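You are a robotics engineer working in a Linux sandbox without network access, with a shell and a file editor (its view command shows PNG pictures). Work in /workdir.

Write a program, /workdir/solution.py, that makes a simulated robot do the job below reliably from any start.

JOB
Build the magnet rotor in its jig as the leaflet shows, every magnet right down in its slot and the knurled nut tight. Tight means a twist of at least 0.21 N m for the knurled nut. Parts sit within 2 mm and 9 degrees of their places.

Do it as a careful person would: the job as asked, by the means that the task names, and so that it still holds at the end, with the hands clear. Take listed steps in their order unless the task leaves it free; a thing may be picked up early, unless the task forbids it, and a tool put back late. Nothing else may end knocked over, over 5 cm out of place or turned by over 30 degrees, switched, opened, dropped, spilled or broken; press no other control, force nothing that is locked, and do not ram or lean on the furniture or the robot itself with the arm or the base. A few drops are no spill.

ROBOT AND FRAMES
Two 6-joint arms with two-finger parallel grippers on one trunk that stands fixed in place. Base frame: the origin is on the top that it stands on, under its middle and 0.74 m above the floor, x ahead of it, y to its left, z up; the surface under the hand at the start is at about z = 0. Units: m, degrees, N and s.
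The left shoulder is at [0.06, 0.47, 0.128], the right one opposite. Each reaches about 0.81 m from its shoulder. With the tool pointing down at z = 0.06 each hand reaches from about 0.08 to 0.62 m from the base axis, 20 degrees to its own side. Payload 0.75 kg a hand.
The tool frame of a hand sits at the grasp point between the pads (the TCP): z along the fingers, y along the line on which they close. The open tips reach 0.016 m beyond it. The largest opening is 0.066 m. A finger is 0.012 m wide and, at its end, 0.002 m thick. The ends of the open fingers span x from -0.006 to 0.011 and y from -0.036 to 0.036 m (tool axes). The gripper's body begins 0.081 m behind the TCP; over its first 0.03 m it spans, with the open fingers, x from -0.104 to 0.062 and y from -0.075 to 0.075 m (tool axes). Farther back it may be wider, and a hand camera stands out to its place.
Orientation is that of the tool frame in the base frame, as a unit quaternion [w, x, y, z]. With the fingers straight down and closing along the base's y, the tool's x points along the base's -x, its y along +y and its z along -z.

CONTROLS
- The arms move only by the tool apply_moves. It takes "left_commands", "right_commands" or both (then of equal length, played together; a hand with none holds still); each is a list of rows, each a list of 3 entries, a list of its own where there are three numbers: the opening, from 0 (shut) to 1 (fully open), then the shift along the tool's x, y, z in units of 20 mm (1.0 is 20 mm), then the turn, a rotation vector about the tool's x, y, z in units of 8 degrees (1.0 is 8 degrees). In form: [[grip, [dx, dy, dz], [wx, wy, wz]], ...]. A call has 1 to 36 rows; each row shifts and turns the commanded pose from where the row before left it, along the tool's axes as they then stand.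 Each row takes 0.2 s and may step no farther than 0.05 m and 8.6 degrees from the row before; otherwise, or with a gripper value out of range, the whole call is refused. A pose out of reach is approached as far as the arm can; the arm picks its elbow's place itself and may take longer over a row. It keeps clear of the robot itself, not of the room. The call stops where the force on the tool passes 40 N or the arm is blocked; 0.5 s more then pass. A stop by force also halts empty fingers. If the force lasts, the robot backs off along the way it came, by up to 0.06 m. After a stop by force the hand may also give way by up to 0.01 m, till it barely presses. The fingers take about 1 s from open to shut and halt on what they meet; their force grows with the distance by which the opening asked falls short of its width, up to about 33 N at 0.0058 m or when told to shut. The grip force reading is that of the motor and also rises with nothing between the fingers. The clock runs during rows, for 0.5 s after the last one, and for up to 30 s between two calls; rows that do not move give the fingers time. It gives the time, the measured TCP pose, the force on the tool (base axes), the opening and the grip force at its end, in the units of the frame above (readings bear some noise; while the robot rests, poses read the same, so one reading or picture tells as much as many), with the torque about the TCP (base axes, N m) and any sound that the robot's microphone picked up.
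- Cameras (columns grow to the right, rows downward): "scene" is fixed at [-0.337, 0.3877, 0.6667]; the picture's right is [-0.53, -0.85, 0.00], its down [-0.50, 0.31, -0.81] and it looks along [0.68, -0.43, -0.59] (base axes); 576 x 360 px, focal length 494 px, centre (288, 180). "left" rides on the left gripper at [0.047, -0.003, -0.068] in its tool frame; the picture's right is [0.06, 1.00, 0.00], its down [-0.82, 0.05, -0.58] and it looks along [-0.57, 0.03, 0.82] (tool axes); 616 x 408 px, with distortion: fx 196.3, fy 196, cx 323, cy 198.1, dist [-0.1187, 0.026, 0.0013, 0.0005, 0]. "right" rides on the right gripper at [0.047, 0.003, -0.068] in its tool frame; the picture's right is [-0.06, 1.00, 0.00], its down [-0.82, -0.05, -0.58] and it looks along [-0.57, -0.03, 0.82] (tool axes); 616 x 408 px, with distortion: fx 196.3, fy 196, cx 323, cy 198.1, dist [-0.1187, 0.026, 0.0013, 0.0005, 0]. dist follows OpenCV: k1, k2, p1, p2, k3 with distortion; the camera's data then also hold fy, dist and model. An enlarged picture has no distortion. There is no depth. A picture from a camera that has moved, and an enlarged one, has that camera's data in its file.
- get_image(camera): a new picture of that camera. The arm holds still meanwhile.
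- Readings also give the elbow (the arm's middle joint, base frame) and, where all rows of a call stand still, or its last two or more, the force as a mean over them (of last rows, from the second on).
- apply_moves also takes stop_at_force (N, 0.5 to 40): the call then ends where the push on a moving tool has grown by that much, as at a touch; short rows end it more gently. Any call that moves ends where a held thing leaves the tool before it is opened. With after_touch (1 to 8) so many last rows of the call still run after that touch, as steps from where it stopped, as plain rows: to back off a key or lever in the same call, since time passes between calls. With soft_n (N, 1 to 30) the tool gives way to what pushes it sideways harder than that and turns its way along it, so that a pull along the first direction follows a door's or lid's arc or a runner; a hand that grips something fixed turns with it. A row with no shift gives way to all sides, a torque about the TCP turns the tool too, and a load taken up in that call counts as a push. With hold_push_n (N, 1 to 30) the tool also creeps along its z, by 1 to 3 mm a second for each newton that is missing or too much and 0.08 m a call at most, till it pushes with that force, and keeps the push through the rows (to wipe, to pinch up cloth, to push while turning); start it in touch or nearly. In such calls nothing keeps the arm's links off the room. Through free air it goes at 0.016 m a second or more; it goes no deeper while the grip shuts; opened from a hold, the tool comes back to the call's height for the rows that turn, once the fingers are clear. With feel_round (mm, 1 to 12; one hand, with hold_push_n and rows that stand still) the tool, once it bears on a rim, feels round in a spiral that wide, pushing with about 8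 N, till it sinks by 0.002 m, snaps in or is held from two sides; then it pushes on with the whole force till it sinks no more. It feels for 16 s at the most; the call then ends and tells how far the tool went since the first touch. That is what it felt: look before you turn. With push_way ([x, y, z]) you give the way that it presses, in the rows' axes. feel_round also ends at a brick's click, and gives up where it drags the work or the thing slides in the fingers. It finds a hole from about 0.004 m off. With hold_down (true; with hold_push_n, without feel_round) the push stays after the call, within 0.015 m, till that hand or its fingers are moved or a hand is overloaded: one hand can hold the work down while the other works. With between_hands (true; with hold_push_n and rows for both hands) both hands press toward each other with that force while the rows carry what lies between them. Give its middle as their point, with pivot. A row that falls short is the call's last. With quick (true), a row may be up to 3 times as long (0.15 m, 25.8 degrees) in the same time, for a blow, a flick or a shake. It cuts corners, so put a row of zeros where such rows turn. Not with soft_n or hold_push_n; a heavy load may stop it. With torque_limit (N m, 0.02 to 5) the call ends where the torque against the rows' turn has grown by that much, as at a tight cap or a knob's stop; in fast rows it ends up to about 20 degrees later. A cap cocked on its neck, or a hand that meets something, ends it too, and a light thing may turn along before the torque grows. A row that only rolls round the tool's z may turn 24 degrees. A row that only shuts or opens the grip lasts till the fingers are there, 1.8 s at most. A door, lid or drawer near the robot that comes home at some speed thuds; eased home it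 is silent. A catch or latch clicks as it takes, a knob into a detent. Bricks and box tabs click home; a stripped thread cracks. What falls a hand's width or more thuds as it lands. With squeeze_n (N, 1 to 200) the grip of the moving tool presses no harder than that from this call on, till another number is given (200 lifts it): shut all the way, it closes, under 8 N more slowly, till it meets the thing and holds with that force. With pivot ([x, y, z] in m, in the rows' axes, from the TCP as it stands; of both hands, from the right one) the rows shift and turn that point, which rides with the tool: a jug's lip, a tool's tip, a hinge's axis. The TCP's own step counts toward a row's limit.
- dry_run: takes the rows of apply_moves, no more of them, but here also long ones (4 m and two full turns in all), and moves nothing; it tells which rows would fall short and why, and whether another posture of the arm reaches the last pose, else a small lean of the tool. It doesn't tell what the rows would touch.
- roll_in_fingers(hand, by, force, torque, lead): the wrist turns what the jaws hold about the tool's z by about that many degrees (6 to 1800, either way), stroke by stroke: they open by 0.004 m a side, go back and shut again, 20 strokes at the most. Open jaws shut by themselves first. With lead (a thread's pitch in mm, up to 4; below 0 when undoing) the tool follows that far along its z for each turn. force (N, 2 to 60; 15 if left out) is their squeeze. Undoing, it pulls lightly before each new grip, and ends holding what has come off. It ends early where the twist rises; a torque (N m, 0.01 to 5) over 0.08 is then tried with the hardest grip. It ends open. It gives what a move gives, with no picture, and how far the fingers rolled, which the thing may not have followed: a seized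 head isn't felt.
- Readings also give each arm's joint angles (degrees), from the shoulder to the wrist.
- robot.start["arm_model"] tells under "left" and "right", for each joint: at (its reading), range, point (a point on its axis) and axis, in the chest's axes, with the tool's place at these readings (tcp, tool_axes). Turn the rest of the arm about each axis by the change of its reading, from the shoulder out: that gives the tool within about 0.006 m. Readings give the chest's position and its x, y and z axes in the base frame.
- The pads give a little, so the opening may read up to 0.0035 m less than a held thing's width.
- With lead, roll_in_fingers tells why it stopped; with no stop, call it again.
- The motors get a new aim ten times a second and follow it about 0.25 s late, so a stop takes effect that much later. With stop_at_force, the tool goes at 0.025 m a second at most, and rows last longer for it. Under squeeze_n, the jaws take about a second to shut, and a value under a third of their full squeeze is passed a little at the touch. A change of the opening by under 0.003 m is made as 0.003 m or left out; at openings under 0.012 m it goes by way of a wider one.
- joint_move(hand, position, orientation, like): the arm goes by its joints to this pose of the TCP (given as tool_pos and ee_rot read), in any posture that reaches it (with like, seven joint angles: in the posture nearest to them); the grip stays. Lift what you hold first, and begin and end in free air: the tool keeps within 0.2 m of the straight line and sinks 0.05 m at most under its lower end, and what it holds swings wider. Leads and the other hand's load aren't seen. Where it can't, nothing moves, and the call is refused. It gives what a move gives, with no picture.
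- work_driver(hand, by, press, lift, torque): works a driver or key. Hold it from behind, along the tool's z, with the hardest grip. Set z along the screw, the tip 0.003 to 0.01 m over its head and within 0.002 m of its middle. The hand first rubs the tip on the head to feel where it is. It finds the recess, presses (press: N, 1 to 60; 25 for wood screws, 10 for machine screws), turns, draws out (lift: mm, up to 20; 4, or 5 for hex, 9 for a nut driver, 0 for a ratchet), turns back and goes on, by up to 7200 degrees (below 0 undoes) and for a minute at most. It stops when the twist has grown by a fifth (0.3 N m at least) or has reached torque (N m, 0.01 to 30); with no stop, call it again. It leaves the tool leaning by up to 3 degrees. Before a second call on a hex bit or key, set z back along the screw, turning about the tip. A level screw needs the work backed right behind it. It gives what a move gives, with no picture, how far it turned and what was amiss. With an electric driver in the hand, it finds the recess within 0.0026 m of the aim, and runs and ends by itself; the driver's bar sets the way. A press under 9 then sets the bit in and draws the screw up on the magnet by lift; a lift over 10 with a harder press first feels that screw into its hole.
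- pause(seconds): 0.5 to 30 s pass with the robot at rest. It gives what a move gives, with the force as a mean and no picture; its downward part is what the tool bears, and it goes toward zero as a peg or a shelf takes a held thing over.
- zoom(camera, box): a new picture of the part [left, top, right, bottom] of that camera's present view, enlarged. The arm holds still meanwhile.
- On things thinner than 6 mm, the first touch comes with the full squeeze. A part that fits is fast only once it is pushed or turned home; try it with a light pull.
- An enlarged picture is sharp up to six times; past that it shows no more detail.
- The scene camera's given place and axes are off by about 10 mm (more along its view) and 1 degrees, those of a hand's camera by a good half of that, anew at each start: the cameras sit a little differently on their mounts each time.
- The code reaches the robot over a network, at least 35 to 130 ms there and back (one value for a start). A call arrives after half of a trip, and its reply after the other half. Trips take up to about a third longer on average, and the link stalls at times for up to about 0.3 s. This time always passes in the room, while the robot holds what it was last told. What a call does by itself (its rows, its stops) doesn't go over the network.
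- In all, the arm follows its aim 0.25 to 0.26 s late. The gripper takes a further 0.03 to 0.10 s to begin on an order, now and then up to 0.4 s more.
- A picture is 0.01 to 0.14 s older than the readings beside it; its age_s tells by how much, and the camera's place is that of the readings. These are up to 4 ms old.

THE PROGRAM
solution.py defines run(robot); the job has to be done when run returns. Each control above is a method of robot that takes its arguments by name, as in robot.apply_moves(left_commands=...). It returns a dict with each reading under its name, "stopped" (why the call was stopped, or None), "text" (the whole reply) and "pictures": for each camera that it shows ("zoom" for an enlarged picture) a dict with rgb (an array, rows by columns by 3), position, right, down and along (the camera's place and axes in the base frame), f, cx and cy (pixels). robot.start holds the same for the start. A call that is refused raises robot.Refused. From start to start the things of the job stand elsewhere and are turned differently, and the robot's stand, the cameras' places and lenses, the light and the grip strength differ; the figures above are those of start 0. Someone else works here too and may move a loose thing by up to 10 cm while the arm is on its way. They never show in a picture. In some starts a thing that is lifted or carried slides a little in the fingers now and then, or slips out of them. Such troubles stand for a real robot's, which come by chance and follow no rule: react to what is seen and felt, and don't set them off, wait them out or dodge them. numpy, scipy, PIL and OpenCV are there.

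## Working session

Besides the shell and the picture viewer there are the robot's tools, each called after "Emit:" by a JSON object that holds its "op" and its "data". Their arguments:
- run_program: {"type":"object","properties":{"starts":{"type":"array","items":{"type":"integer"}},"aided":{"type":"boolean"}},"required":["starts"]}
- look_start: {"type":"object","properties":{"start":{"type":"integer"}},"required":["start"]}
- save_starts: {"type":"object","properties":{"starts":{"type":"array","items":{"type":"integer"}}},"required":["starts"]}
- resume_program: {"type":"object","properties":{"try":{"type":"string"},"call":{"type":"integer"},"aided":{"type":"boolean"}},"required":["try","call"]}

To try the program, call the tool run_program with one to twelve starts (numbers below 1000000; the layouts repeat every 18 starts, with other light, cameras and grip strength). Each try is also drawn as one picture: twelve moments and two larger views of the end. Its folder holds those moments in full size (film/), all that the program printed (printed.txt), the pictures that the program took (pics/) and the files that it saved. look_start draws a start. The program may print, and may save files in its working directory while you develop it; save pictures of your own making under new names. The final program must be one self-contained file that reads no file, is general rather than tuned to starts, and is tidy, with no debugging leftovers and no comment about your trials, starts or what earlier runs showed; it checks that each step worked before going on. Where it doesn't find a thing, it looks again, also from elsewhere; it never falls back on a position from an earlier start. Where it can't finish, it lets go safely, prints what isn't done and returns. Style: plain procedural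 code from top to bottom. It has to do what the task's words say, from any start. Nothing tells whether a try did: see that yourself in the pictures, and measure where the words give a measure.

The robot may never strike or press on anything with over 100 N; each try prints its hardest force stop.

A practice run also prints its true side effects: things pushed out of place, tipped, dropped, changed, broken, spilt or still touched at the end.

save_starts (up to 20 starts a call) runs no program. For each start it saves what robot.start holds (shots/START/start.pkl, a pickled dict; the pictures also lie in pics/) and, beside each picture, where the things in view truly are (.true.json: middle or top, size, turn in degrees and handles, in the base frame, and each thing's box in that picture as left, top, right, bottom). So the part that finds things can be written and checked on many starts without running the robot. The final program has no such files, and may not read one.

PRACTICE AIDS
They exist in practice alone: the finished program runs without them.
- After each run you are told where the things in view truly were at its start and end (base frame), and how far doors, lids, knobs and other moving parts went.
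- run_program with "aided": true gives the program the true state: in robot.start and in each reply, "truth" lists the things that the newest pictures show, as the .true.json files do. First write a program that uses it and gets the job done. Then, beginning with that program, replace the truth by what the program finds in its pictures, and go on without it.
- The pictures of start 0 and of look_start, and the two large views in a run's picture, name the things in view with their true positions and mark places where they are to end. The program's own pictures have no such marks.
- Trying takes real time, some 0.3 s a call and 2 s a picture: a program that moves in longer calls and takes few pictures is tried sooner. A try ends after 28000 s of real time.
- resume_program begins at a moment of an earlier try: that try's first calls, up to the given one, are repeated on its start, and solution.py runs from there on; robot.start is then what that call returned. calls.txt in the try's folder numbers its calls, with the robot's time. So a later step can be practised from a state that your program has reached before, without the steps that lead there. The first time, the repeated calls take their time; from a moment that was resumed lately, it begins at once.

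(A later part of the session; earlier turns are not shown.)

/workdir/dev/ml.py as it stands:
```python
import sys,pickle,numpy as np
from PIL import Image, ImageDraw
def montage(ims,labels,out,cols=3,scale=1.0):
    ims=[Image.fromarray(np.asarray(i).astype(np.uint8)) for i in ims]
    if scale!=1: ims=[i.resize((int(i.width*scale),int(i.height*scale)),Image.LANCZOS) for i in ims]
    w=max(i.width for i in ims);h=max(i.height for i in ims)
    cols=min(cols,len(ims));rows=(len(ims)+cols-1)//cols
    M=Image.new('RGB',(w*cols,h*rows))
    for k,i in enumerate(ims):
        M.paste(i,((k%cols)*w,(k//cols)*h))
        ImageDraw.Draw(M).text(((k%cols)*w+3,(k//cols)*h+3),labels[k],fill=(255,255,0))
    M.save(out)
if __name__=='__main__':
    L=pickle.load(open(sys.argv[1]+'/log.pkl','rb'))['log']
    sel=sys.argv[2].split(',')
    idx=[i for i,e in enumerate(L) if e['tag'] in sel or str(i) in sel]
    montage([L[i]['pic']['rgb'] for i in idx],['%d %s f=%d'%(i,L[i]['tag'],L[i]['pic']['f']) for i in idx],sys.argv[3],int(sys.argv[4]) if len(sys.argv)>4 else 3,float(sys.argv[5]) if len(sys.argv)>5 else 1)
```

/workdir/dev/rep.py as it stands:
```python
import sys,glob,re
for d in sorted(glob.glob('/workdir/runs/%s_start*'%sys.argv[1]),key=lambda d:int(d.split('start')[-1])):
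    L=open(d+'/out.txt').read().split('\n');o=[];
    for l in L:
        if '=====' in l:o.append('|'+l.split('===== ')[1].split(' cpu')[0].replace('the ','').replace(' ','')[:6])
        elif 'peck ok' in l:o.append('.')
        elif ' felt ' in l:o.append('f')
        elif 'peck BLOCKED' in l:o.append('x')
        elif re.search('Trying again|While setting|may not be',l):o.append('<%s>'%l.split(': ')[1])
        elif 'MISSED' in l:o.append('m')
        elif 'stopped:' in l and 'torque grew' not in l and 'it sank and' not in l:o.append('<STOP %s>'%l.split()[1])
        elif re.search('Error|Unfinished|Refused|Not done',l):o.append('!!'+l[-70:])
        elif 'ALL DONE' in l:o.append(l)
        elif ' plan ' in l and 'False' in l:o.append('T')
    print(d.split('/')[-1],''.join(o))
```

Emit:
{"op": "run_program", "data": {"starts": [306,307,308,309,310,311,312,313,314,315,316,317]}}

```text
start 306: the program ran to its end; ended at 1432 s after 749 calls; force stops 0; side effects: none; picture: runs/062_start306/film.png
truly, at the start (base frame, m): rotor shaft middle [0.216, -0.079, 0.042], turned -101.0 degrees; brass end plate middle [0.35, 0.309, 0.018], turned -90.0 degrees; brass end plate middle [0.35, 0.221, 0.018], turned -90.0 degrees; slotted rotor core middle [0.436, 0.269, 0.015], turned -115.0 degrees; wide magnet middle [0.343, -0.109, 0.019], turned -90.0 degrees; wide magnet middle [0.343, -0.153, 0.019], turned -90.0 degrees; wide magnet middle [0.343, -0.197, 0.019], turned -90.0 degrees; wide magnet middle [0.343, -0.241, 0.019], turned -90.0 degrees; narrow magnet middle [0.283, -0.109, 0.019], turned -90.0 degrees; narrow magnet middle [0.283, -0.153, 0.019], turned -90.0 degrees; narrow magnet middle [0.283, -0.197, 0.019], turned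 -90.0 degrees; narrow magnet middle [0.283, -0.241, 0.019], turned -90.0 degrees; knurled nut middle [0.266, 0.314, 0.008], turned 48.0 degrees; leaflet middle [0.552, -0.047, 0.133], turned -74.0 degrees
truly, at the end (base frame, m): rotor shaft middle [0.285, 0.05, 0.05], turned -92.0 degrees; brass end plate middle [0.285, 0.05, 0.072], turned -79.0 degrees; brass end plate middle [0.285, 0.05, 0.038], turned -95.0 degrees; slotted rotor core middle [0.285, 0.05, 0.055], turned -96.0 degrees; wide magnet middle [0.284, 0.036, 0.055], turned -5.0 degrees; wide magnet middle [0.299, 0.049, 0.055], turned -96.0 degrees; wide magnet middle [0.286, 0.064, 0.055], turned -5.0 degrees; wide magnet middle [0.271, 0.051, 0.055], turned -96.0 degrees; narrow magnet middle [0.282, 0.027, 0.055], turned 174.0 degrees; narrow magnet middle [0.307, 0.048, 0.055], turned -96.0 degrees; narrow magnet middle [0.287, 0.072, 0.055], turned -6.0 degrees; narrow magnet middle [0.263, 0.052, 0.055], turned 86.0 degrees; knurled nut middle [0.285, 0.05, 0.082], turned -86.0 degrees
CHECKPOINT s8 call 744 t 1424.8
[749 1432s] ALL DONE

start 307: the program ran to its end; ended at 1313 s after 685 calls; force stops 0; side effects: none; picture: runs/062_start307/film.png
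truly, at the start (base frame, m): rotor shaft middle [0.304, 0.038, 0.042], turned -134.0 degrees; brass end plate middle [0.3, 0.309, 0.018], turned -90.0 degrees; brass end plate middle [0.3, 0.221, 0.018], turned -90.0 degrees; slotted rotor core middle [0.29, 0.423, 0.015], turned 171.0 degrees; wide magnet middle [0.293, -0.109, 0.019], turned -90.0 degrees; wide magnet middle [0.293, -0.153, 0.019], turned -90.0 degrees; wide magnet middle [0.293, -0.197, 0.019], turned -90.0 degrees; wide magnet middle [0.293, -0.241, 0.019], turned -90.0 degrees; narrow magnet middle [0.233, -0.109, 0.019], turned -90.0 degrees; narrow magnet middle [0.233, -0.153, 0.019], turned -90.0 degrees; narrow magnet middle [0.233, -0.197, 0.019], turned -90.0 degrees; narrow magnet middle [0.233, -0.241, 0.019], turned -90.0 degrees; knurled nut middle [0.148, 0.067, 0.008], turned -131.0 degrees; leaflet middle [0.482, 0.055, 0.133], turned -102.0 degrees
truly, at the end (base frame, m): rotor shaft middle [0.235, 0.05, 0.05], turned 90.0 degrees; brass end plate middle [0.235, 0.05, 0.038], turned -91.0 degrees; brass end plate middle [0.235, 0.05, 0.072], turned -78.0 degrees; slotted rotor core middle [0.235, 0.05, 0.055], turned 87.0 degrees; wide magnet middle [0.234, 0.036, 0.055], turned -3.0 degrees; wide magnet middle [0.249, 0.049, 0.055], turned -93.0 degrees; wide magnet middle [0.236, 0.064, 0.055], turned -3.0 degrees; wide magnet middle [0.221, 0.051, 0.055], turned -93.0 degrees; narrow magnet middle [0.234, 0.027, 0.055], turned 177.0 degrees; narrow magnet middle [0.257, 0.049, 0.055], turned -93.0 degrees; narrow magnet middle [0.236, 0.072, 0.055], turned -3.0 degrees; narrow magnet middle [0.213, 0.051, 0.055], turned -93.0 degrees; knurled nut middle [0.235, 0.05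, 0.082], turned 93.0 degrees
CHECKPOINT s8 call 680 t 1305.6
[685 1313s] ALL DONE

start 308: the program ran to its end; ended at 1419 s after 824 calls; force stops 0; side effects: none; picture: runs/062_start308/film.png
truly, at the start (base frame, m): rotor shaft middle [0.226, 0.438, 0.042], turned -162.0 degrees; brass end plate middle [0.3, 0.359, 0.018], turned -90.0 degrees; brass end plate middle [0.3, 0.271, 0.018], turned -90.0 degrees; slotted rotor core middle [0.406, 0.368, 0.015], turned 47.0 degrees; wide magnet middle [0.293, -0.059, 0.019], turned -90.0 degrees; wide magnet middle [0.293, -0.103, 0.019], turned -90.0 degrees; wide magnet middle [0.293, -0.147, 0.019], turned -90.0 degrees; wide magnet middle [0.293, -0.191, 0.019], turned -90.0 degrees; narrow magnet middle [0.233, -0.059, 0.019], turned -90.0 degrees; narrow magnet middle [0.233, -0.103, 0.019], turned -90.0 degrees; narrow magnet middle [0.233, -0.147, 0.019], turned -90.0 degrees; narrow magnet middle [0.233, -0.191, 0.019], turned -90.0 degrees; knurled nut middle [0.244, 0.183, 0.008], turned -175.0 degrees; leaflet middle [0.526, 0.037, 0.133], turned -84.0 degrees
truly, at the end (base frame, m): rotor shaft middle [0.235, 0.1, 0.05], turned 88.0 degrees; brass end plate middle [0.235, 0.1, 0.072], turned -81.0 degrees; brass end plate middle [0.235, 0.1, 0.038], turned 86.0 degrees; slotted rotor core middle [0.235, 0.1, 0.055], turned 85.0 degrees; wide magnet middle [0.234, 0.086, 0.055], turned -5.0 degrees; wide magnet middle [0.249, 0.099, 0.055], turned -95.0 degrees; wide magnet middle [0.236, 0.114, 0.055], turned -5.0 degrees; wide magnet middle [0.221, 0.101, 0.055], turned -95.0 degrees; narrow magnet middle [0.233, 0.078, 0.055], turned 174.0 degrees; narrow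 magnet middle [0.257, 0.098, 0.055], turned -96.0 degrees; narrow magnet middle [0.237, 0.122, 0.055], turned 175.0 degrees; knurled nut middle [0.235, 0.1, 0.082], turned -162.0 degrees
CHECKPOINT s8 call 819 t 1412.2
[824 1419s] ALL DONE

start 309: the program ran to its end; ended at 1423 s after 736 calls; force stops 0; side effects: none; picture: runs/062_start309/film.png
truly, at the start (base frame, m): rotor shaft middle [0.422, 0.081, 0.042], turned 126.0 degrees; brass end plate middle [0.35, 0.359, 0.018], turned -90.0 degrees; brass end plate middle [0.35, 0.271, 0.018], turned -90.0 degrees; slotted rotor core middle [0.069, 0.273, 0.015], turned 5.0 degrees; wide magnet middle [0.343, -0.059, 0.019], turned -90.0 degrees; wide magnet middle [0.343, -0.103, 0.019], turned -90.0 degrees; wide magnet middle [0.343, -0.147, 0.019], turned -90.0 degrees; wide magnet middle [0.343, -0.191, 0.019], turned -90.0 degrees; narrow magnet middle [0.283, -0.059, 0.019], turned -90.0 degrees; narrow magnet middle [0.283, -0.103, 0.019], turned -90.0 degrees; narrow magnet middle [0.283, -0.147, 0.019], turned -90.0 degrees; narrow magnet middle [0.283, -0.191, 0.019], turned -90.0 degrees; knurled nut middle [0.228, 0.188, 0.008], turned -145.0 degrees; leaflet middle [0.607, 0.118, 0.133], turned -92.0 degrees
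truly, at the end (base frame, m): rotor shaft middle [0.285, 0.1, 0.05], turned 88.0 degrees; brass end plate middle [0.285, 0.1, 0.072], turned 176.0 degrees; brass end plate middle [0.285, 0.1, 0.038], turned -95.0 degrees; slotted rotor core middle [0.285, 0.1, 0.055], turned -96.0 degrees; wide magnet middle [0.284, 0.086, 0.055], turned -6.0 degrees; wide magnet middle [0.299, 0.099, 0.055], turned 84.0 degrees; wide magnet middle [0.286, 0.114, 0.055], turned -6.0 degrees; wide magnet middle [0.271, 0.101, 0.055], turned 84.0 degrees; narrow magnet middle [0.283, 0.078, 0.055], turned -7.0 degrees; narrow magnet middle [0.307, 0.097, 0.055], turned -96.0 degrees; narrow magnet middle [0.287, 0.123, 0.055], turned -6.0 degrees; narrow magnet middle [0.263, 0.102, 0.055], turned -96.0 degrees; knurled nut middle [0.285, 0.1, 0.082], turned 154.0 degrees
CHECKPOINT s8 call 731 t 1415.2
[736 1423s] ALL DONE

start 310: the program ran to its end; ended at 1340 s after 708 calls; force stops 0; side effects: none; picture: runs/062_start310/film.png
truly, at the start (base frame, m): rotor shaft middle [0.331, 0.246, 0.042], turned 83.0 degrees; brass end plate middle [0.25, 0.309, 0.018], turned -90.0 degrees; brass end plate middle [0.25, 0.221, 0.018], turned -90.0 degrees; slotted rotor core middle [0.042, 0.286, 0.015], turned 149.0 degrees; wide magnet middle [0.243, -0.109, 0.019], turned -90.0 degrees; wide magnet middle [0.243, -0.153, 0.019], turned -90.0 degrees; wide magnet middle [0.243, -0.197, 0.019], turned -90.0 degrees; wide magnet middle [0.243, -0.241, 0.019], turned -90.0 degrees; narrow magnet middle [0.183, -0.109, 0.019], turned -90.0 degrees; narrow magnet middle [0.183, -0.153, 0.019], turned -90.0 degrees; narrow magnet middle [0.183, -0.197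, 0.019], turned -90.0 degrees; narrow magnet middle [0.183, -0.241, 0.019], turned -90.0 degrees; knurled nut middle [0.137, 0.079, 0.012], turned -42.0 degrees; leaflet middle [0.515, 0.069, 0.133], turned -93.0 degrees
truly, at the end (base frame, m): rotor shaft middle [0.185, 0.05, 0.05], turned -92.0 degrees; brass end plate middle [0.185, 0.05, 0.038], turned 64.0 degrees; brass end plate middle [0.185, 0.05, 0.072], turned 177.0 degrees; slotted rotor core middle [0.185, 0.05, 0.055], turned -93.0 degrees; wide magnet middle [0.184, 0.036, 0.055], turned -3.0 degrees; wide magnet middle [0.199, 0.049, 0.055], turned -92.0 degrees; wide magnet middle [0.186, 0.064, 0.055], turned -3.0 degrees; wide magnet middle [0.171, 0.051, 0.055], turned -93.0 degrees; narrow magnet middle [0.184, 0.028, 0.055], turned 177.0 degrees; narrow magnet middle [0.207, 0.049, 0.055], turned 87.0 degrees; narrow magnet middle [0.186, 0.073, 0.055], turned 177.0 degrees; narrow magnet middle [0.162, 0.052, 0.055], turned -92.0 degrees; knurled nut middle [0.185, 0.05, 0.082], turned 20.0 degrees
CHECKPOINT s8 call 702 t 1326.8
[708 1340s] ALL DONE

start 311: the program ran to its end; ended at 1309 s after 685 calls; force stops 0; side effects: none; picture: runs/062_start311/film.png
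truly, at the start (base frame, m): rotor shaft middle [0.321, 0.47, 0.042], turned 71.0 degrees; brass end plate middle [0.35, 0.309, 0.018], turned -90.0 degrees; brass end plate middle [0.35, 0.221, 0.018], turned -90.0 degrees; slotted rotor core middle [0.058, 0.252, 0.015], turned 37.0 degrees; wide magnet middle [0.343, -0.109, 0.019], turned -90.0 degrees; wide magnet middle [0.343, -0.153, 0.019], turned -90.0 degrees; wide magnet middle [0.343, -0.197, 0.019], turned -90.0 degrees; wide magnet middle [0.343, -0.241, 0.019], turned -90.0 degrees; narrow magnet middle [0.283, -0.109, 0.019], turned -90.0 degrees; narrow magnet middle [0.283, -0.153, 0.019], turned -90.0 degrees; narrow magnet middle [0.283, -0.197, 0.019], turned -90.0 degrees; narrow magnet middle [0.283, -0.241, 0.019], turned -90.0 degrees; knurled nut middle [0.17, 0.118, 0.008], turned -36.0 degrees; leaflet middle [0.555, 0.022, 0.133], turned -91.0 degrees
truly, at the end (base frame, m): rotor shaft middle [0.285, 0.05, 0.05], turned 88.0 degrees; brass end plate middle [0.285, 0.05, 0.038], turned -95.0 degrees; brass end plate middle [0.285, 0.05, 0.072], turned -91.0 degrees; slotted rotor core middle [0.285, 0.05, 0.055], turned 85.0 degrees; wide magnet middle [0.284, 0.036, 0.055], turned -4.0 degrees; wide magnet middle [0.299, 0.049, 0.055], turned -95.0 degrees; wide magnet middle [0.286, 0.064, 0.055], turned -4.0 degrees; wide magnet middle [0.271, 0.051, 0.055], turned -94.0 degrees; narrow magnet middle [0.283, 0.028, 0.055], turned 175.0 degrees; narrow magnet middle [0.308, 0.048, 0.055], turned -95.0 degrees; narrow magnet middle [0.287, 0.072, 0.055], turned 176.0 degrees; narrow magnet middle [0.263, 0.052, 0.055], turned -95.0 degrees; knurled nut middle [0.285, 0.05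, 0.082], turned -142.0 degrees
CHECKPOINT s8 call 680 t 1299.5
[685 1308s] ALL DONE

start 312: the program ran to its end; ended at 1598 s after 808 calls; force stops 0; side effects: none; picture: runs/062_start312/film.png
truly, at the start (base frame, m): rotor shaft middle [0.358, 0.019, 0.042], turned -21.0 degrees; brass end plate middle [0.35, 0.309, 0.018], turned -90.0 degrees; brass end plate middle [0.35, 0.221, 0.018], turned -90.0 degrees; slotted rotor core middle [0.242, 0.447, 0.015], turned -65.0 degrees; wide magnet middle [0.343, -0.109, 0.019], turned -90.0 degrees; wide magnet middle [0.343, -0.153, 0.019], turned -90.0 degrees; wide magnet middle [0.343, -0.197, 0.019], turned -90.0 degrees; wide magnet middle [0.343, -0.241, 0.019], turned -90.0 degrees; narrow magnet middle [0.283, -0.109, 0.019], turned -90.0 degrees; narrow magnet middle [0.283, -0.153, 0.019], turned -90.0 degrees; narrow magnet middle [0.283, -0.197, 0.019], turned -90.0 degrees; narrow magnet middle [0.283, -0.241, 0.019], turned -90.0 degrees; knurled nut middle [0.211, 0.156, 0.015], turned 130.0 degrees; leaflet middle [0.607, -0.035, 0.133], turned -94.0 degrees
truly, at the end (base frame, m): rotor shaft middle [0.285, 0.05, 0.05], turned -92.0 degrees; brass end plate middle [0.285, 0.05, 0.072], turned -80.0 degrees; brass end plate middle [0.285, 0.05, 0.038], turned 86.0 degrees; slotted rotor core middle [0.285, 0.05, 0.055], turned 85.0 degrees; wide magnet middle [0.284, 0.036, 0.055], turned -4.0 degrees; wide magnet middle [0.299, 0.049, 0.055], turned -94.0 degrees; wide magnet middle [0.286, 0.064, 0.055], turned -4.0 degrees; wide magnet middle [0.271, 0.051, 0.055], turned -95.0 degrees; narrow magnet middle [0.283, 0.028, 0.055], turned -5.0 degrees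; narrow magnet middle [0.307, 0.048, 0.055], turned -95.0 degrees; narrow magnet middle [0.287, 0.072, 0.055], turned -5.0 degrees; knurled nut middle [0.285, 0.05, 0.082], turned -161.0 degrees
CHECKPOINT s8 call 803 t 1589.8
[808 1598s] ALL DONE

start 313: the program ran to its end; ended at 1214 s after 659 calls; force stops 0; side effects: none; picture: runs/062_start313/film.png
truly, at the start (base frame, m): rotor shaft middle [0.33, 0.121, 0.042], turned 23.0 degrees; brass end plate middle [0.3, 0.309, 0.018], turned -90.0 degrees; brass end plate middle [0.3, 0.221, 0.018], turned -90.0 degrees; slotted rotor core middle [0.356, 0.425, 0.015], turned 98.0 degrees; wide magnet middle [0.293, -0.109, 0.019], turned -90.0 degrees; wide magnet middle [0.293, -0.153, 0.019], turned -90.0 degrees; wide magnet middle [0.293, -0.197, 0.019], turned -90.0 degrees; wide magnet middle [0.293, -0.241, 0.019], turned -90.0 degrees; narrow magnet middle [0.233, -0.109, 0.019], turned -90.0 degrees; narrow magnet middle [0.233, -0.153, 0.019], turned -90.0 degrees; narrow magnet middle [0.233, -0.197, 0.019], turned -90.0 degrees; narrow magnet middle [0.233, -0.241, 0.019], turned -90.0 degrees; knurled nut middle [0.257, 0.206, 0.011], turned 89.0 degrees; leaflet middle [0.497, 0.045, 0.133], turned -87.0 degrees
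truly, at the end (base frame, m): rotor shaft middle [0.235, 0.05, 0.05], turned -92.0 degrees; brass end plate middle [0.235, 0.05, 0.038], turned -96.0 degrees; brass end plate middle [0.235, 0.05, 0.072], turned 11.0 degrees; slotted rotor core middle [0.235, 0.05, 0.055], turned 86.0 degrees; wide magnet middle [0.234, 0.036, 0.055], turned -4.0 degrees; wide magnet middle [0.249, 0.049, 0.055], turned -94.0 degrees; wide magnet middle [0.236, 0.064, 0.055], turned -4.0 degrees; wide magnet middle [0.221, 0.051, 0.055], turned -94.0 degrees; narrow magnet middle [0.233, 0.028, 0.055], turned -4.0 degrees; narrow magnet middle [0.258, 0.049, 0.055], turned -94.0 degrees; narrow magnet middle [0.237, 0.072, 0.055], turned -4.0 degrees; narrow magnet middle [0.212, 0.052, 0.055], turned -94.0 degrees; knurled nut middle [0.235, 0.05, 0.082], turned 77.0 degrees
CHECKPOINT s8 call 654 t 1206.5
[659 1214s] ALL DONE

start 314: the program ran to its end; ended at 1438 s after 734 calls; force stops 0; side effects: none; picture: runs/062_start314/film.png
truly, at the start (base frame, m): rotor shaft middle [0.365, -0.015, 0.042], turned -88.0 degrees; brass end plate middle [0.35, 0.309, 0.018], turned -90.0 degrees; brass end plate middle [0.35, 0.221, 0.018], turned -90.0 degrees; slotted rotor core middle [0.168, 0.063, 0.015], turned 110.0 degrees; wide magnet middle [0.343, -0.109, 0.019], turned -90.0 degrees; wide magnet middle [0.343, -0.153, 0.019], turned -90.0 degrees; wide magnet middle [0.343, -0.197, 0.019], turned -90.0 degrees; wide magnet middle [0.343, -0.241, 0.019], turned -90.0 degrees; narrow magnet middle [0.283, -0.109, 0.019], turned -90.0 degrees; narrow magnet middle [0.283, -0.153, 0.019], turned -90.0 degrees; narrow magnet middle [0.283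, -0.197, 0.019], turned -90.0 degrees; narrow magnet middle [0.283, -0.241, 0.019], turned -90.0 degrees; knurled nut middle [0.267, 0.338, 0.008], turned 112.0 degrees; leaflet middle [0.606, -0.039, 0.133], turned -85.0 degrees
truly, at the end (base frame, m): rotor shaft middle [0.285, 0.05, 0.05], turned -92.0 degrees; brass end plate middle [0.285, 0.05, 0.072], turned 11.0 degrees; brass end plate middle [0.285, 0.05, 0.038], turned 86.0 degrees; slotted rotor core middle [0.285, 0.05, 0.055], turned -94.0 degrees; wide magnet middle [0.284, 0.036, 0.055], turned -4.0 degrees; wide magnet middle [0.299, 0.049, 0.055], turned -94.0 degrees; wide magnet middle [0.286, 0.064, 0.055], turned -4.0 degrees; wide magnet middle [0.271, 0.051, 0.055], turned -94.0 degrees; narrow magnet middle [0.283, 0.028, 0.055], turned -4.0 degrees; narrow magnet middle [0.308, 0.048, 0.055], turned -93.0 degrees; narrow magnet middle [0.287, 0.073, 0.055], turned -4.0 degrees; narrow magnet middle [0.263, 0.052, 0.055], turned -94.0 degrees; knurled nut middle [0.285, 0.05, 0.082], turned 149.0 degrees
CHECKPOINT s8 call 729 t 1430.5
[734 1438s] ALL DONE

start 315: the program ran to its end; ended at 1355 s after 725 calls; force stops 0; side effects: none; picture: runs/062_start315/film.png
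truly, at the start (base frame, m): rotor shaft middle [0.126, -0.036, 0.042], turned 27.0 degrees; brass end plate middle [0.35, 0.309, 0.018], turned -90.0 degrees; brass end plate middle [0.35, 0.221, 0.018], turned -90.0 degrees; slotted rotor core middle [0.266, 0.421, 0.015], turned 22.0 degrees; wide magnet middle [0.343, -0.109, 0.019], turned -90.0 degrees; wide magnet middle [0.343, -0.153, 0.019], turned -90.0 degrees; wide magnet middle [0.343, -0.197, 0.019], turned -90.0 degrees; wide magnet middle [0.343, -0.241, 0.019], turned -90.0 degrees; narrow magnet middle [0.283, -0.109, 0.019], turned -90.0 degrees; narrow magnet middle [0.283, -0.153, 0.019], turned -90.0 degrees; narrow magnet middle [0.283, -0.197, 0.019], turned -90.0 degrees; narrow magnet middle [0.283, -0.241, 0.019], turned -90.0 degrees; knurled nut middle [0.213, 0.133, 0.008], turned -127.0 degrees; leaflet middle [0.507, 0.138, 0.133], turned -89.0 degrees
truly, at the end (base frame, m): rotor shaft middle [0.285, 0.05, 0.05], turned 88.0 degrees; brass end plate middle [0.285, 0.05, 0.072], turned -81.0 degrees; brass end plate middle [0.285, 0.05, 0.038], turned -94.0 degrees; slotted rotor core middle [0.285, 0.05, 0.055], turned 85.0 degrees; wide magnet middle [0.284, 0.036, 0.055], turned -5.0 degrees; wide magnet middle [0.299, 0.049, 0.055], turned -94.0 degrees; wide magnet middle [0.286, 0.064, 0.055], turned -5.0 degrees; wide magnet middle [0.271, 0.051, 0.055], turned -94.0 degrees; narrow magnet middle [0.283, 0.028, 0.055], turned 175.0 degrees; narrow magnet middle [0.307, 0.048, 0.055], turned -93.0 degrees; narrow magnet middle [0.287, 0.072, 0.055], turned -5.0 degrees; narrow magnet middle [0.263, 0.052, 0.055], turned -95.0 degrees; knurled nut middle [0.285, 0.05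, 0.082], turned 119.0 degrees; leaflet middle [0.507, 0.138, 0.133], turned -89.0 degrees
CHECKPOINT s8 call 720 t 1347.4
[725 1355s] ALL DONE

start 316: the program ran to its end; ended at 5283 s after 2310 calls; force stops 0; side effects: none; picture: runs/062_start316/film.png
truly, at the start (base frame, m): rotor shaft middle [0.375, 0.001, 0.042], turned 45.0 degrees; brass end plate middle [0.35, 0.309, 0.018], turned -90.0 degrees; brass end plate middle [0.35, 0.221, 0.018], turned -90.0 degrees; slotted rotor core middle [0.117, 0.088, 0.015], turned 94.0 degrees; wide magnet middle [0.343, -0.109, 0.019], turned -90.0 degrees; wide magnet middle [0.343, -0.153, 0.019], turned -90.0 degrees; wide magnet middle [0.343, -0.197, 0.019], turned -90.0 degrees; wide magnet middle [0.343, -0.241, 0.019], turned -90.0 degrees; narrow magnet middle [0.283, -0.109, 0.019], turned -90.0 degrees; narrow magnet middle [0.283, -0.153, 0.019], turned -90.0 degrees; narrow magnet middle [0.283, -0.197, 0.019], turned -90.0 degrees; narrow magnet middle [0.283, -0.241, 0.019], turned -90.0 degrees; knurled nut middle [0.261, 0.124, 0.008], turned -69.0 degrees; leaflet middle [0.561, 0.049, 0.133], turned -87.0 degrees
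truly, at the end (base frame, m): rotor shaft middle [0.285, 0.05, 0.05], turned 88.0 degrees; brass end plate middle [0.285, 0.05, 0.072], turned 174.0 degrees; brass end plate middle [0.285, 0.05, 0.038], turned -92.0 degrees; slotted rotor core middle [0.285, 0.05, 0.055], turned -94.0 degrees; wide magnet middle [0.284, 0.036, 0.055], turned -3.0 degrees; wide magnet middle [0.299, 0.049, 0.055], turned -93.0 degrees; wide magnet middle [0.286, 0.064, 0.055], turned -4.0 degrees; wide magnet middle [0.271, 0.051, 0.055], turned -93.0 degrees; narrow magnet middle [0.284, 0.027, 0.055], turned -4.0 degrees; narrow magnet middle [0.308, 0.049, 0.055], turned 87.0 degrees; narrow magnet middle [0.287, 0.072, 0.055], turned 177.0 degrees; narrow magnet middle [0.262, 0.051, 0.055], turned -93.0 degrees; knurled nut middle [0.285, 0.05, 0.082], turned 47.0 degrees
CHECKPOINT s8 call 2305 t 5273.3
[2310 5283s] ALL DONE

start 317: the program ran to its end; ended at 1367 s after 716 calls; force stops 0; side effects: none; picture: runs/062_start317/film.png
truly, at the start (base frame, m): rotor shaft middle [0.255, 0.348, 0.042], turned -105.0 degrees; brass end plate middle [0.35, 0.309, 0.018], turned -90.0 degrees; brass end plate middle [0.35, 0.221, 0.018], turned -90.0 degrees; slotted rotor core middle [0.149, 0.34, 0.015], turned 79.0 degrees; wide magnet middle [0.343, -0.109, 0.019], turned -90.0 degrees; wide magnet middle [0.343, -0.153, 0.019], turned -90.0 degrees; wide magnet middle [0.343, -0.197, 0.019], turned -90.0 degrees; wide magnet middle [0.343, -0.241, 0.019], turned -90.0 degrees; narrow magnet middle [0.283, -0.109, 0.019], turned -90.0 degrees; narrow magnet middle [0.283, -0.153, 0.019], turned -90.0 degrees; narrow magnet middle [0.283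, -0.197, 0.019], turned -90.0 degrees; narrow magnet middle [0.283, -0.241, 0.019], turned -90.0 degrees; knurled nut middle [0.176, 0.106, 0.008], turned 111.0 degrees; leaflet middle [0.599, -0.077, 0.133], turned -83.0 degrees
truly, at the end (base frame, m): rotor shaft middle [0.285, 0.05, 0.05], turned 88.0 degrees; brass end plate middle [0.285, 0.05, 0.038], turned -94.0 degrees; brass end plate middle [0.285, 0.05, 0.072], turned 178.0 degrees; slotted rotor core middle [0.285, 0.05, 0.055], turned -95.0 degrees; wide magnet middle [0.284, 0.036, 0.055], turned -5.0 degrees; wide magnet middle [0.299, 0.049, 0.055], turned -95.0 degrees; wide magnet middle [0.286, 0.064, 0.055], turned -6.0 degrees; wide magnet middle [0.271, 0.052, 0.055], turned -95.0 degrees; narrow magnet middle [0.283, 0.027, 0.055], turned -5.0 degrees; narrow magnet middle [0.307, 0.048, 0.055], turned -95.0 degrees; narrow magnet middle [0.287, 0.072, 0.055], turned -5.0 degrees; narrow magnet middle [0.263, 0.052, 0.055], turned -95.0 degrees; knurled nut middle [0.285, 0.05, 0.082], turned 45.0 degrees
CHECKPOINT s8 call 711 t 1358.7
[716 1367s] ALL DONE
```

```bash
cd /workdir/dev; python rep.py 062; cat dg.py
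```

```text
062_start306 |findin|shaft.|lowerp.|coreff.|widema.f..f.|narrow....|upperp.|nutTT.|tighte[749 1432s] ALL DONE
062_start307 |findin|shaftx.|lowerp.|coreff.|widema....|narrowf.f.f..|upperp.|nut.|tighte[685 1313s] ALL DONE
062_start308 |findin|shaft.|lowerp.|core.|widemaf.x.f.xxxxxx.|narrow..f..|upperp.|nut.|tighte[824 1419s] ALL DONE
062_start309 |findin|shaft.|lowerp.|core.|widema..ffx..|narrow..f..|upperp.|nut.|tighte[736 1423s] ALL DONE
062_start310 |findin|shaft.|lowerp.|core.|widemaf...f.|narrowff.f.f.ff.<STOP 525>|upperp.|nut.|tighte[708 1340s] ALL DONE
062_start311 |findin|shaft.|lowerp.|core.|widema..ff..|narrow.ff...|upperp.|nut.|tighte[685 1308s] ALL DONE
062_start312 |findin|shaftx.|lowerp.|core.|widema.ff...|narrowff..f..|upperp.|nutTT.|tighte[808 1598s] ALL DONE
062_start313 |findin|shaft.|lowerp.|core.|widemaf....|narrow....|upperp.|nut.|tighte[659 1214s] ALL DONE
062_start314 |findin|shaft.|lowerp.|core.|widemaff....|narrow..f.ff.|upperp.|nutTTf.|tighte[734 1438s] ALL DONE
062_start315 |findin|shaftxx.|lowerp.|core.|widema...f.|narrow....|upperp.|nut.|tighte[725 1355s] ALL DONE
062_start316 |findin|shaftx.|lowerp.|core.|widemaff..f..|narrowfxfxffxfxfxfxfxf.<the narrow magnet isn't where it was><the fingers didn't get round the narrow magnet>T<the fingers missed the narrow magnet>fxfxfxfxf.Tf....|upperp.|nutTTT.|tighte[2310 5283s] ALL DONE
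062_start317 |findin|shaft.|lowerp.|core.|widema..f.ff.|narrow....|upperp.|nut<the nut isn't where it was>.|tighte[716 1367s] ALL DONE
import sys,re,glob
# dg.py RUN [from-call to-call]  digest
d=glob.glob('/workdir/runs/%s*'%sys.argv[1])[0];a,b=(int(sys.argv[2]),int(sys.argv[3])) if len(sys.argv)>2 else (0,1e9);n=0;o=''
for l in open(d+'/out.txt'):
    m=re.match(r'^\[(\d+) \d+s\]',l);n=int(m[1]) if m else n
    l=re.sub(' +',' ',re.sub(r'^\[\d+ \d+s\]','',l).strip());l=re.sub(r'(\d)\.\d\d\b(?=[ \]])',lambda m:m[0],l)
    if not a<=n<=b or re.search(r'post|turning place|CHECKP|calibrated|^socket|^aim|^z |^at6|^[-\d./]+$|^3:|felt',l):continue
    l=re.sub(r'\[([-\d. ]+)\]',lambda m:'['+' '.join('%.0f'%float(x) for x in re.findall(r'-?\d+\.\d+',m[1]))+']',l)
    if l.startswith('on jig'):l='jig '+l.split()[-9] if 0 else 'onjig '+re.search(r'score (\S+)',l)[1]
    if l.startswith('in hand'):l='held '+l.split(None,3)[3]
    if l.startswith('candidates'):l=' '.join(l.split()[:8])
    o+=('\n%d '%n if re.match('plan|=====|DROP|candid',l) else '; ')+l[:130]
print(o)
```

```bash
cd /workdir/runs; awk '/===== the narrow/,/===== the upper/' 062_start316/out.txt | grep -v "^\[.*post" | cut -c1-230 | head -120
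```

```text
[388 712s] ===== the narrow magnets cpu 103
[388 712s] plan narrow magnet right True cost 11.2 w 12.9 [ 38.88  -0.12 175.41 282.54 -109.41  25.29] [ 19.55 -19.64  88.20 286.46  28.50  60.78]
     at6 1.0
[399 733s] shut [  0.17  -0.08  -0.01] w 11.8
     socket 0.97 -0.6,0.7,0.4,1.2 socket 0.96 -0.8,0.8,0.0,1.3 1.32/1.29/1.28
[405 742s] in hand narrow magnet 0.93 [ -1.00  -0.43  -1.00   0.72   0.05  -0.67]
  [call 411 apply_moves stopped: stopped in row 10 (right hand): it sank and bears again, or is held from two sides; the commanded pose is now the measured one]
     aim 0.1,-0.4 28:0.9,-0.2,1.4 24:1.2,0.9,5.5
[411 764s] felt [  5.76  -7.74   8.57]
[411 764s] peck BLOCKED
     socket 0.84 1.8,0.2,-0.0,0.9 socket 0.95 1.7,0.6,-0.1,1.7 0.53/0.60/0.86
[418 771s] in hand narrow magnet 0.71 [ -1.06  13.43   0.62   6.37  -0.28  -8.69]
     aim 0.5,-0.3 aim -0.9,0.5 aim -0.2,-0.9 aim 0.0,1.2 28:1.2,0.4,2.0 24:1.3,1.3,5.9
[433 807s] felt [  0.73   4.62  24.45]
[433 807s] peck BLOCKED
     socket 0.96 1.5,0.6,0.5,0.8 socket 0.94 1.3,0.6,-0.1,1.4 0.81/0.76/0.83
[440 813s] in hand narrow magnet 0.66 [  0.91   2.58  -0.82   0.23   0.29  -2.86]
     aim -0.2,-0.5 aim 0.2,-0.3 28:0.2,-0.8,0.9 24:0.3,0.4,4.7
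[449 842s] felt [  2.24   2.07  25.67]
[450 859s] felt [  0.40   2.94  24.83]
[450 859s] peck BLOCKED
     socket 0.98 2.2,0.7,0.4,1.0 socket 0.98 2.1,0.7,-0.1,1.2 0.87/0.84/0.80
[457 866s] in hand narrow magnet 0.69 [  1.69  -1.56  -1.36  -0.87   0.35  -2.40]
     aim -1.0,-0.1 aim 0.7,-0.4 aim -0.7,0.4 aim -0.3,-0.4 28:0.2,0.5,0.5 24:-0.1,1.4,3.2 21:0.4,2.3,6.4
[473 903s] felt [ -3.07   2.76  25.97]
[473 903s] peck BLOCKED
     socket 0.95 -4.5,0.6,-0.1,0.9 socket 0.96 -4.8,0.5,-0.2,1.2 0.87/0.81/0.82
[480 910s] in hand narrow magnet 0.70 [  0.68   1.74  -0.49  -0.62  -0.14   0.62]
     aim 0.2,-0.8 aim -0.3,0.7 aim -0.7,0.1 28:0.3,1.3,1.8 24:0.5,1.8,4.0 21:0.6,2.3,7.2
[493 944s] felt [  2.60   3.33  25.79]
[493 944s] peck BLOCKED
     socket 0.97 -3.0,0.7,0.0,0.9 socket 0.96 -3.2,0.5,-0.1,1.3 0.81/0.78/0.76
[500 950s] in hand narrow magnet 0.71 [  0.16  -2.45   0.22  -0.19   0.01  -2.10]
     aim 0.6,0.4 aim 0.6,0.1 aim 0.9,0.1 aim -0.3,-0.2 28:-0.0,0.1,0.9 23:0.4,1.0,5.7
[515 987s] felt [  2.64   2.63  26.50]
[515 987s] peck BLOCKED
     socket 0.97 -1.7,0.8,0.3,0.9 socket 0.96 -1.9,0.7,-0.1,1.3 0.76/0.73/0.75
[522 993s] in hand narrow magnet 0.74 [  0.28  -2.88   0.05  -0.17   0.03  -2.57]
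     aim -0.4,0.4 aim 0.1,-0.0 28:-0.5,0.1,1.1 25:-0.1,0.8,4.4
[531 1022s] felt [ -1.40   0.69  27.92]
[531 1022s] peck BLOCKED
     socket 0.97 -5.0,0.5,-0.1,1.1 socket 0.97 -5.2,0.7,-0.1,1.2 0.82/0.78/0.77
[539 1029s] in hand narrow magnet 0.81 [  0.21   2.30   0.42  -0.36  -0.25   1.06]
     aim -0.3,-0.1 28:0.4,0.7,0.7 24:0.6,0.9,4.1
[545 1054s] felt [  2.21   1.66  25.95]
[545 1054s] peck ok
     socket 0.92 5.1,0.6,-0.5,1.6 socket 0.86 5.3,0.7,0.4,1.1
[553 1062s] slot 0.27 15 19
     24:-0.0,-0.7,0.1 19:-0.1,-0.8,-1.0 14:-0.4,0.0,1.0 9:-0.7,1.1,4.6 socket 0.92 5.0,0.6,-0.5,1.7 socket 0.84 5.2,0.6,-0.1,1.2
[565 1076s] slot 0.27 15 18
     socket 0.85 5.3,-0.4,0.3,1.3 socket 0.92 5.2,0.6,0.2,0.8
[571 1089s] slot 0.23 15 7
[581 1120s] confirm narrow magnet [291.23  25.77  85.56] tilt 0 score 0.87 share 0.56
[585 1130s] confirm narrow magnet [291.16  25.32  81.23] tilt 14 score 1.08 share 0.92
[587 1138s] confirm narrow magnet [265.51  26.91   8.52] tilt 106 score 0.75 share 0.59
[591 1147s] confirm narrow magnet [249.92  51.10  -2.66] tilt 91 score 1.02 share 0.75
[597 1162s] candidates narrow magnet 0.62(475,-13,34 t30) 0.59(313,-42,36 t30) 0.57(316,-48,34 t30) 0.57(458,6,12 t60) 0.56(507,-114,19 t90)
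[601 1188s] confirm narrow magnet [477.74 -25.02  18.07] tilt 85 score 0.72 share 0.66
[606 1206s] confirm narrow magnet [305.33 -28.07  30.99] tilt 53 score 0.44 share 0.38
[643 1271s] candidates narrow magnet 0.57(481,176,33 t30) 0.54(517,-104,30 t60) 0.53(325,48,24 t30) 0.53(471,136,24 t60) 0.52(474,123,29 t30)
[647 1305s] confirm narrow magnet [476.29 156.15  23.78] tilt 74 score 1.12 share 0.58
[651 1313s] confirm narrow magnet [476.83 155.64  23.14] tilt 64 score 1.07 share 0.58
[656 1332s] confirm narrow magnet [497.91 -99.57  42.56] tilt 0 score 0.50 share 0.28
[661 1350s] confirm narrow magnet [308.51  70.14  36.13] tilt 47 score 0.76 share 0.51
[666 1368s] confirm narrow magnet [322.93  90.14   2.99] tilt 90 score 0.60 share 0.55
[702 1427s] candidates narrow magnet 0.59(220,180,11 t60) 0.58(258,256,18 t30) 0.58(296,-5,27 t30) 0.53(316,226,12 t30) 0.53(502,-47,34 t30)
[706 1463s] confirm narrow magnet [216.10 185.61   8.58] tilt 90 score 0.46 share 0.47
[711 1478s] confirm narrow magnet [260.42 261.60  24.44] tilt 38 score 0.57 share 0.46
[716 1496s] confirm narrow magnet [308.86   2.15   2.67] tilt 75 score 0.62 share 0.41
[720 1507s] confirm narrow magnet [310.15  -1.87   0.62] tilt 91 score 0.68 share 0.50
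[724 1521s] confirm narrow magnet [311.93 219.38  10.23] tilt 88 score 0.64 share 0.38
[760 1584s] candidates narrow magnet 0.58(312,104,25 t0) 0.57(315,208,9 t60) 0.57(483,-17,28 t30) 0.56(221,187,17 t60) 0.53(479,173,33 t60)
[764 1615s] confirm narrow magnet [305.32  88.54  31.41] tilt 34 score 0.94 share 0.68
[768 1626s] confirm narrow magnet [312.29 102.64  -0.40] tilt 91 score 0.67 share 0.58
[772 1638s] confirm narrow magnet [309.73 221.71  14.74] tilt 90 score 0.66 share 0.52
[776 1649s] confirm narrow magnet [318.10 207.09   1.33] tilt 99 score 0.80 share 0.56
[780 1658s] confirm narrow magnet [477.45 -41.31  19.15] tilt 88 score 0.72 share 0.58
[785 1675s] confirm narrow magnet [477.55 -57.60  12.77] tilt 73 score 0.84 share 0.70
[790 1694s] confirm narrow magnet [215.72 184.51   9.86] tilt 90 score 0.47 share 0.44
[795 1708s] confirm narrow magnet [473.59 156.27  26.97] tilt 51 score 1.01 share 0.54
[799 1715s] confirm narrow magnet [476.41 156.24  23.31] tilt 70 score 1.05 share 0.66
[799 1715s] plan narrow magnet right True cost 1.4 w 12.9 [ 20.59 -19.03  92.87 291.14  27.03  90.66] [ 19.55 -19.64  88.20 286.46  28.50  60.78]
Trying again: the narrow magnet isn't where it was
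     socket 0.94 5.2,0.5,-0.0,0.7 socket 0.93 5.2,0.3,0.2,0.9
[814 1747s] slot 0.20 11 16
[824 1776s] confirm narrow magnet [290.55  26.94  83.49] tilt 0 score 0.86 share 0.56
[828 1787s] confirm narrow magnet [290.35  25.44  81.88] tilt 0 score 0.83 share 0.48
[832 1797s] confirm narrow magnet [292.30  25.35  79.83] tilt 14 score 1.12 share 0.93
[838 1811s] candidates narrow magnet 0.59(507,-10,35 t0) 0.58(263,124,15 t60) 0.58(266,122,15 t30) 0.58(505,-13,35 t0) 0.55(486,125,23 t90)
[842 1834s] confirm narrow magnet [485.13 -15.61  22.37] tilt 30 score 0.65 share 0.46
[846 1841s] confirm narrow magnet [477.33 -24.66  19.48] tilt 86 score 0.70 share 0.55
[850 1854s] confirm narrow magnet [263.42 109.45  38.25] tilt 41 score 0.59 share 0.51
[854 1864s] confirm narrow magnet [258.86 123.27  14.38] tilt 34 score 0.54 share 0.40
[892 1934s] candidates narrow magnet 0.55(504,-19,25 t90) 0.54(482,176,29 t30) 0.53(521,-22,25 t90) 0.52(556,211,34 t30) 0.52(266,128,6 t60)
[896 1967s] confirm narrow magnet [484.94 -14.64  25.05] tilt 51 score 0.68 share 0.44
[901 1978s] confirm narrow magnet [470.43 -38.21  20.64] tilt 57 score 0.75 share 0.54
[905 1987s] confirm narrow magnet [470.82 156.53  29.55] tilt 64 score 1.03 share 0.58
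[909 1998s] confirm narrow magnet [471.52 154.75  28.08] tilt 57 score 1.16 share 0.64
[914 2019s] confirm narrow magnet [533.18 -21.91  33.53] tilt 29 score 0.47 share 0.40
[949 2078s] candidates narrow magnet 0.56(220,197,20 t60) 0.53(257,255,12 t30) 0.52(262,123,14 t90) 0.51(352,307,19 t30) 0.50(471,136,26 t60)
[953 2113s] confirm narrow magnet [226.59 206.06   7.92] tilt 91 score 0.50 share 0.65
[958 2124s] confirm narrow magnet [263.40 257.49  10.62] tilt 40 score 0.56 share 0.50
[962 2135s] confirm narrow magnet [260.30 119.81  15.68] tilt 37 score 0.53 share 0.38
[966 2148s] confirm narrow magnet [355.24 303.47  12.17] tilt 32 score 0.71 share 0.47
[1002 2207s] candidates narrow magnet 0.60(482,-19,27 t30) 0.58(312,107,29 t0) 0.57(481,-20,28 t30) 0.56(483,-17,28 t30) 0.53(479,173,33 t60)
[1006 2239s] confirm narrow magnet [473.00 -43.53  16.85] tilt 68 score 0.80 share 0.66
[1011 2258s] confirm narrow magnet [475.31 -51.43  15.64] tilt 61 score 0.88 share 0.45
[1016 2277s] confirm narrow magnet [306.60  93.79  18.34] tilt 29 score 0.74 share 0.49
[1020 2288s] confirm narrow magnet [311.59 101.49   2.39] tilt 91 score 0.69 share 0.56
[1025 2306s] confirm narrow magnet [478.95 -44.93   9.54] tilt 74 score 0.83 share 0.65
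[1029 2317s] confirm narrow magnet [476.93 -57.83  13.24] tilt 67 score 0.84 share 0.55
[1034 2335s] confirm narrow magnet [475.21 -42.07  13.05] tilt 85 score 0.75 share 0.74
[1039 2354s] confirm narrow magnet [472.53 -51.09  18.94] tilt 65 score 0.85 share 0.50
[1044 2371s] confirm narrow magnet [472.18 156.03  28.02] tilt 62 score 1.05 share 0.54
[1048 2378s] confirm narrow magnet [476.73 156.39  23.76] tilt 70 score 1.07 share 0.62
[1048 2378s] plan narrow magnet right True cost 1.4 w 12.9 [ 20.61 -19.01  92.95 290.45  28.20  90.66] [ 19.55 -19.64  88.20 286.46  28.50  60.78]
Trying again: the fingers didn't get round the narrow magnet
     at6 3.2 socket 0.93 5.1,-0.2,-0.3,1.0 socket 0.93 5.1,-0.4,0.4,0.9
[1072 2424s] slot 0.18 17 18
[1082 2452s] confirm narrow magnet [290.26  30.37  82.32] tilt 0 score 0.77 share 0.33
```

```bash
cd /workdir/dev; cat md.py; ls ../runs/062_start316/d | awk -F_ '{c=substr($2,2)+0; if(c>=400&&c<=560)print}' | tr '\n' ' '
```

```text
import sys,glob,re,cv2
from ml import montage
d,sel=sys.argv[1:3];fs=sorted(glob.glob('/workdir/runs/%s/d/*.jpg'%d))
if re.match(r'^[\d,:-]+$',sel):
    idx=set()
    for p in sel.split(','):
        a=p.split(':');idx|=set(range(int(a[0]),int(a[-1])+1))
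    fs=[f for f in fs if int(f.split('/')[-1].split('_')[0]) in idx]
else:fs=[f for f in fs if re.search(sel,f.split('/')[-1])]
n=len(fs);cols=int(sys.argv[3]) if len(sys.argv)>3 else 4;sc=float(sys.argv[4]) if len(sys.argv)>4 else .6
montage([cv2.imread(f)[...,::-1] for f in fs],['']*n,'/workdir/m1.png',cols,sc);print(n)
106_c405_core.jpg 107_c405_core.jpg 108_c405_narrowmagnet_held.jpg 109_c405_narrowmagnet_held.jpg 110_c418_core.jpg 111_c418_core.jpg 112_c418_narrowmagnet_held.jpg 113_c418_narrowmagnet_held.jpg 114_c440_core.jpg 115_c440_core.jpg 116_c440_narrowmagnet_held.jpg 117_c440_narrowmagnet_held.jpg 118_c457_core.jpg 119_c457_core.jpg 120_c457_narrowmagnet_held.jpg 121_c457_narrowmagnet_held.jpg 122_c480_core.jpg 123_c480_core.jpg 124_c480_narrowmagnet_held.jpg 125_c480_narrowmagnet_held.jpg 126_c500_core.jpg 127_c500_core.jpg 128_c500_narrowmagnet_held.jpg 129_c500_narrowmagnet_held.jpg 130_c522_core.jpg 131_c522_core.jpg 132_c522_narrowmagnet_held.jpg 133_c522_narrowmagnet_held.jpg 134_c539_core.jpg 135_c539_core.jpg 136_c539_narrowmagnet_held.jpg 137_c539_narrowmagnet_held.jpg 138_c553_core.jpg 139_c553_core.jpg 
```

```bash
cd /workdir/dev; python md.py 062_start316 108:109,112:113,116:117,136:139 4 0.62
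```

```text
10
```

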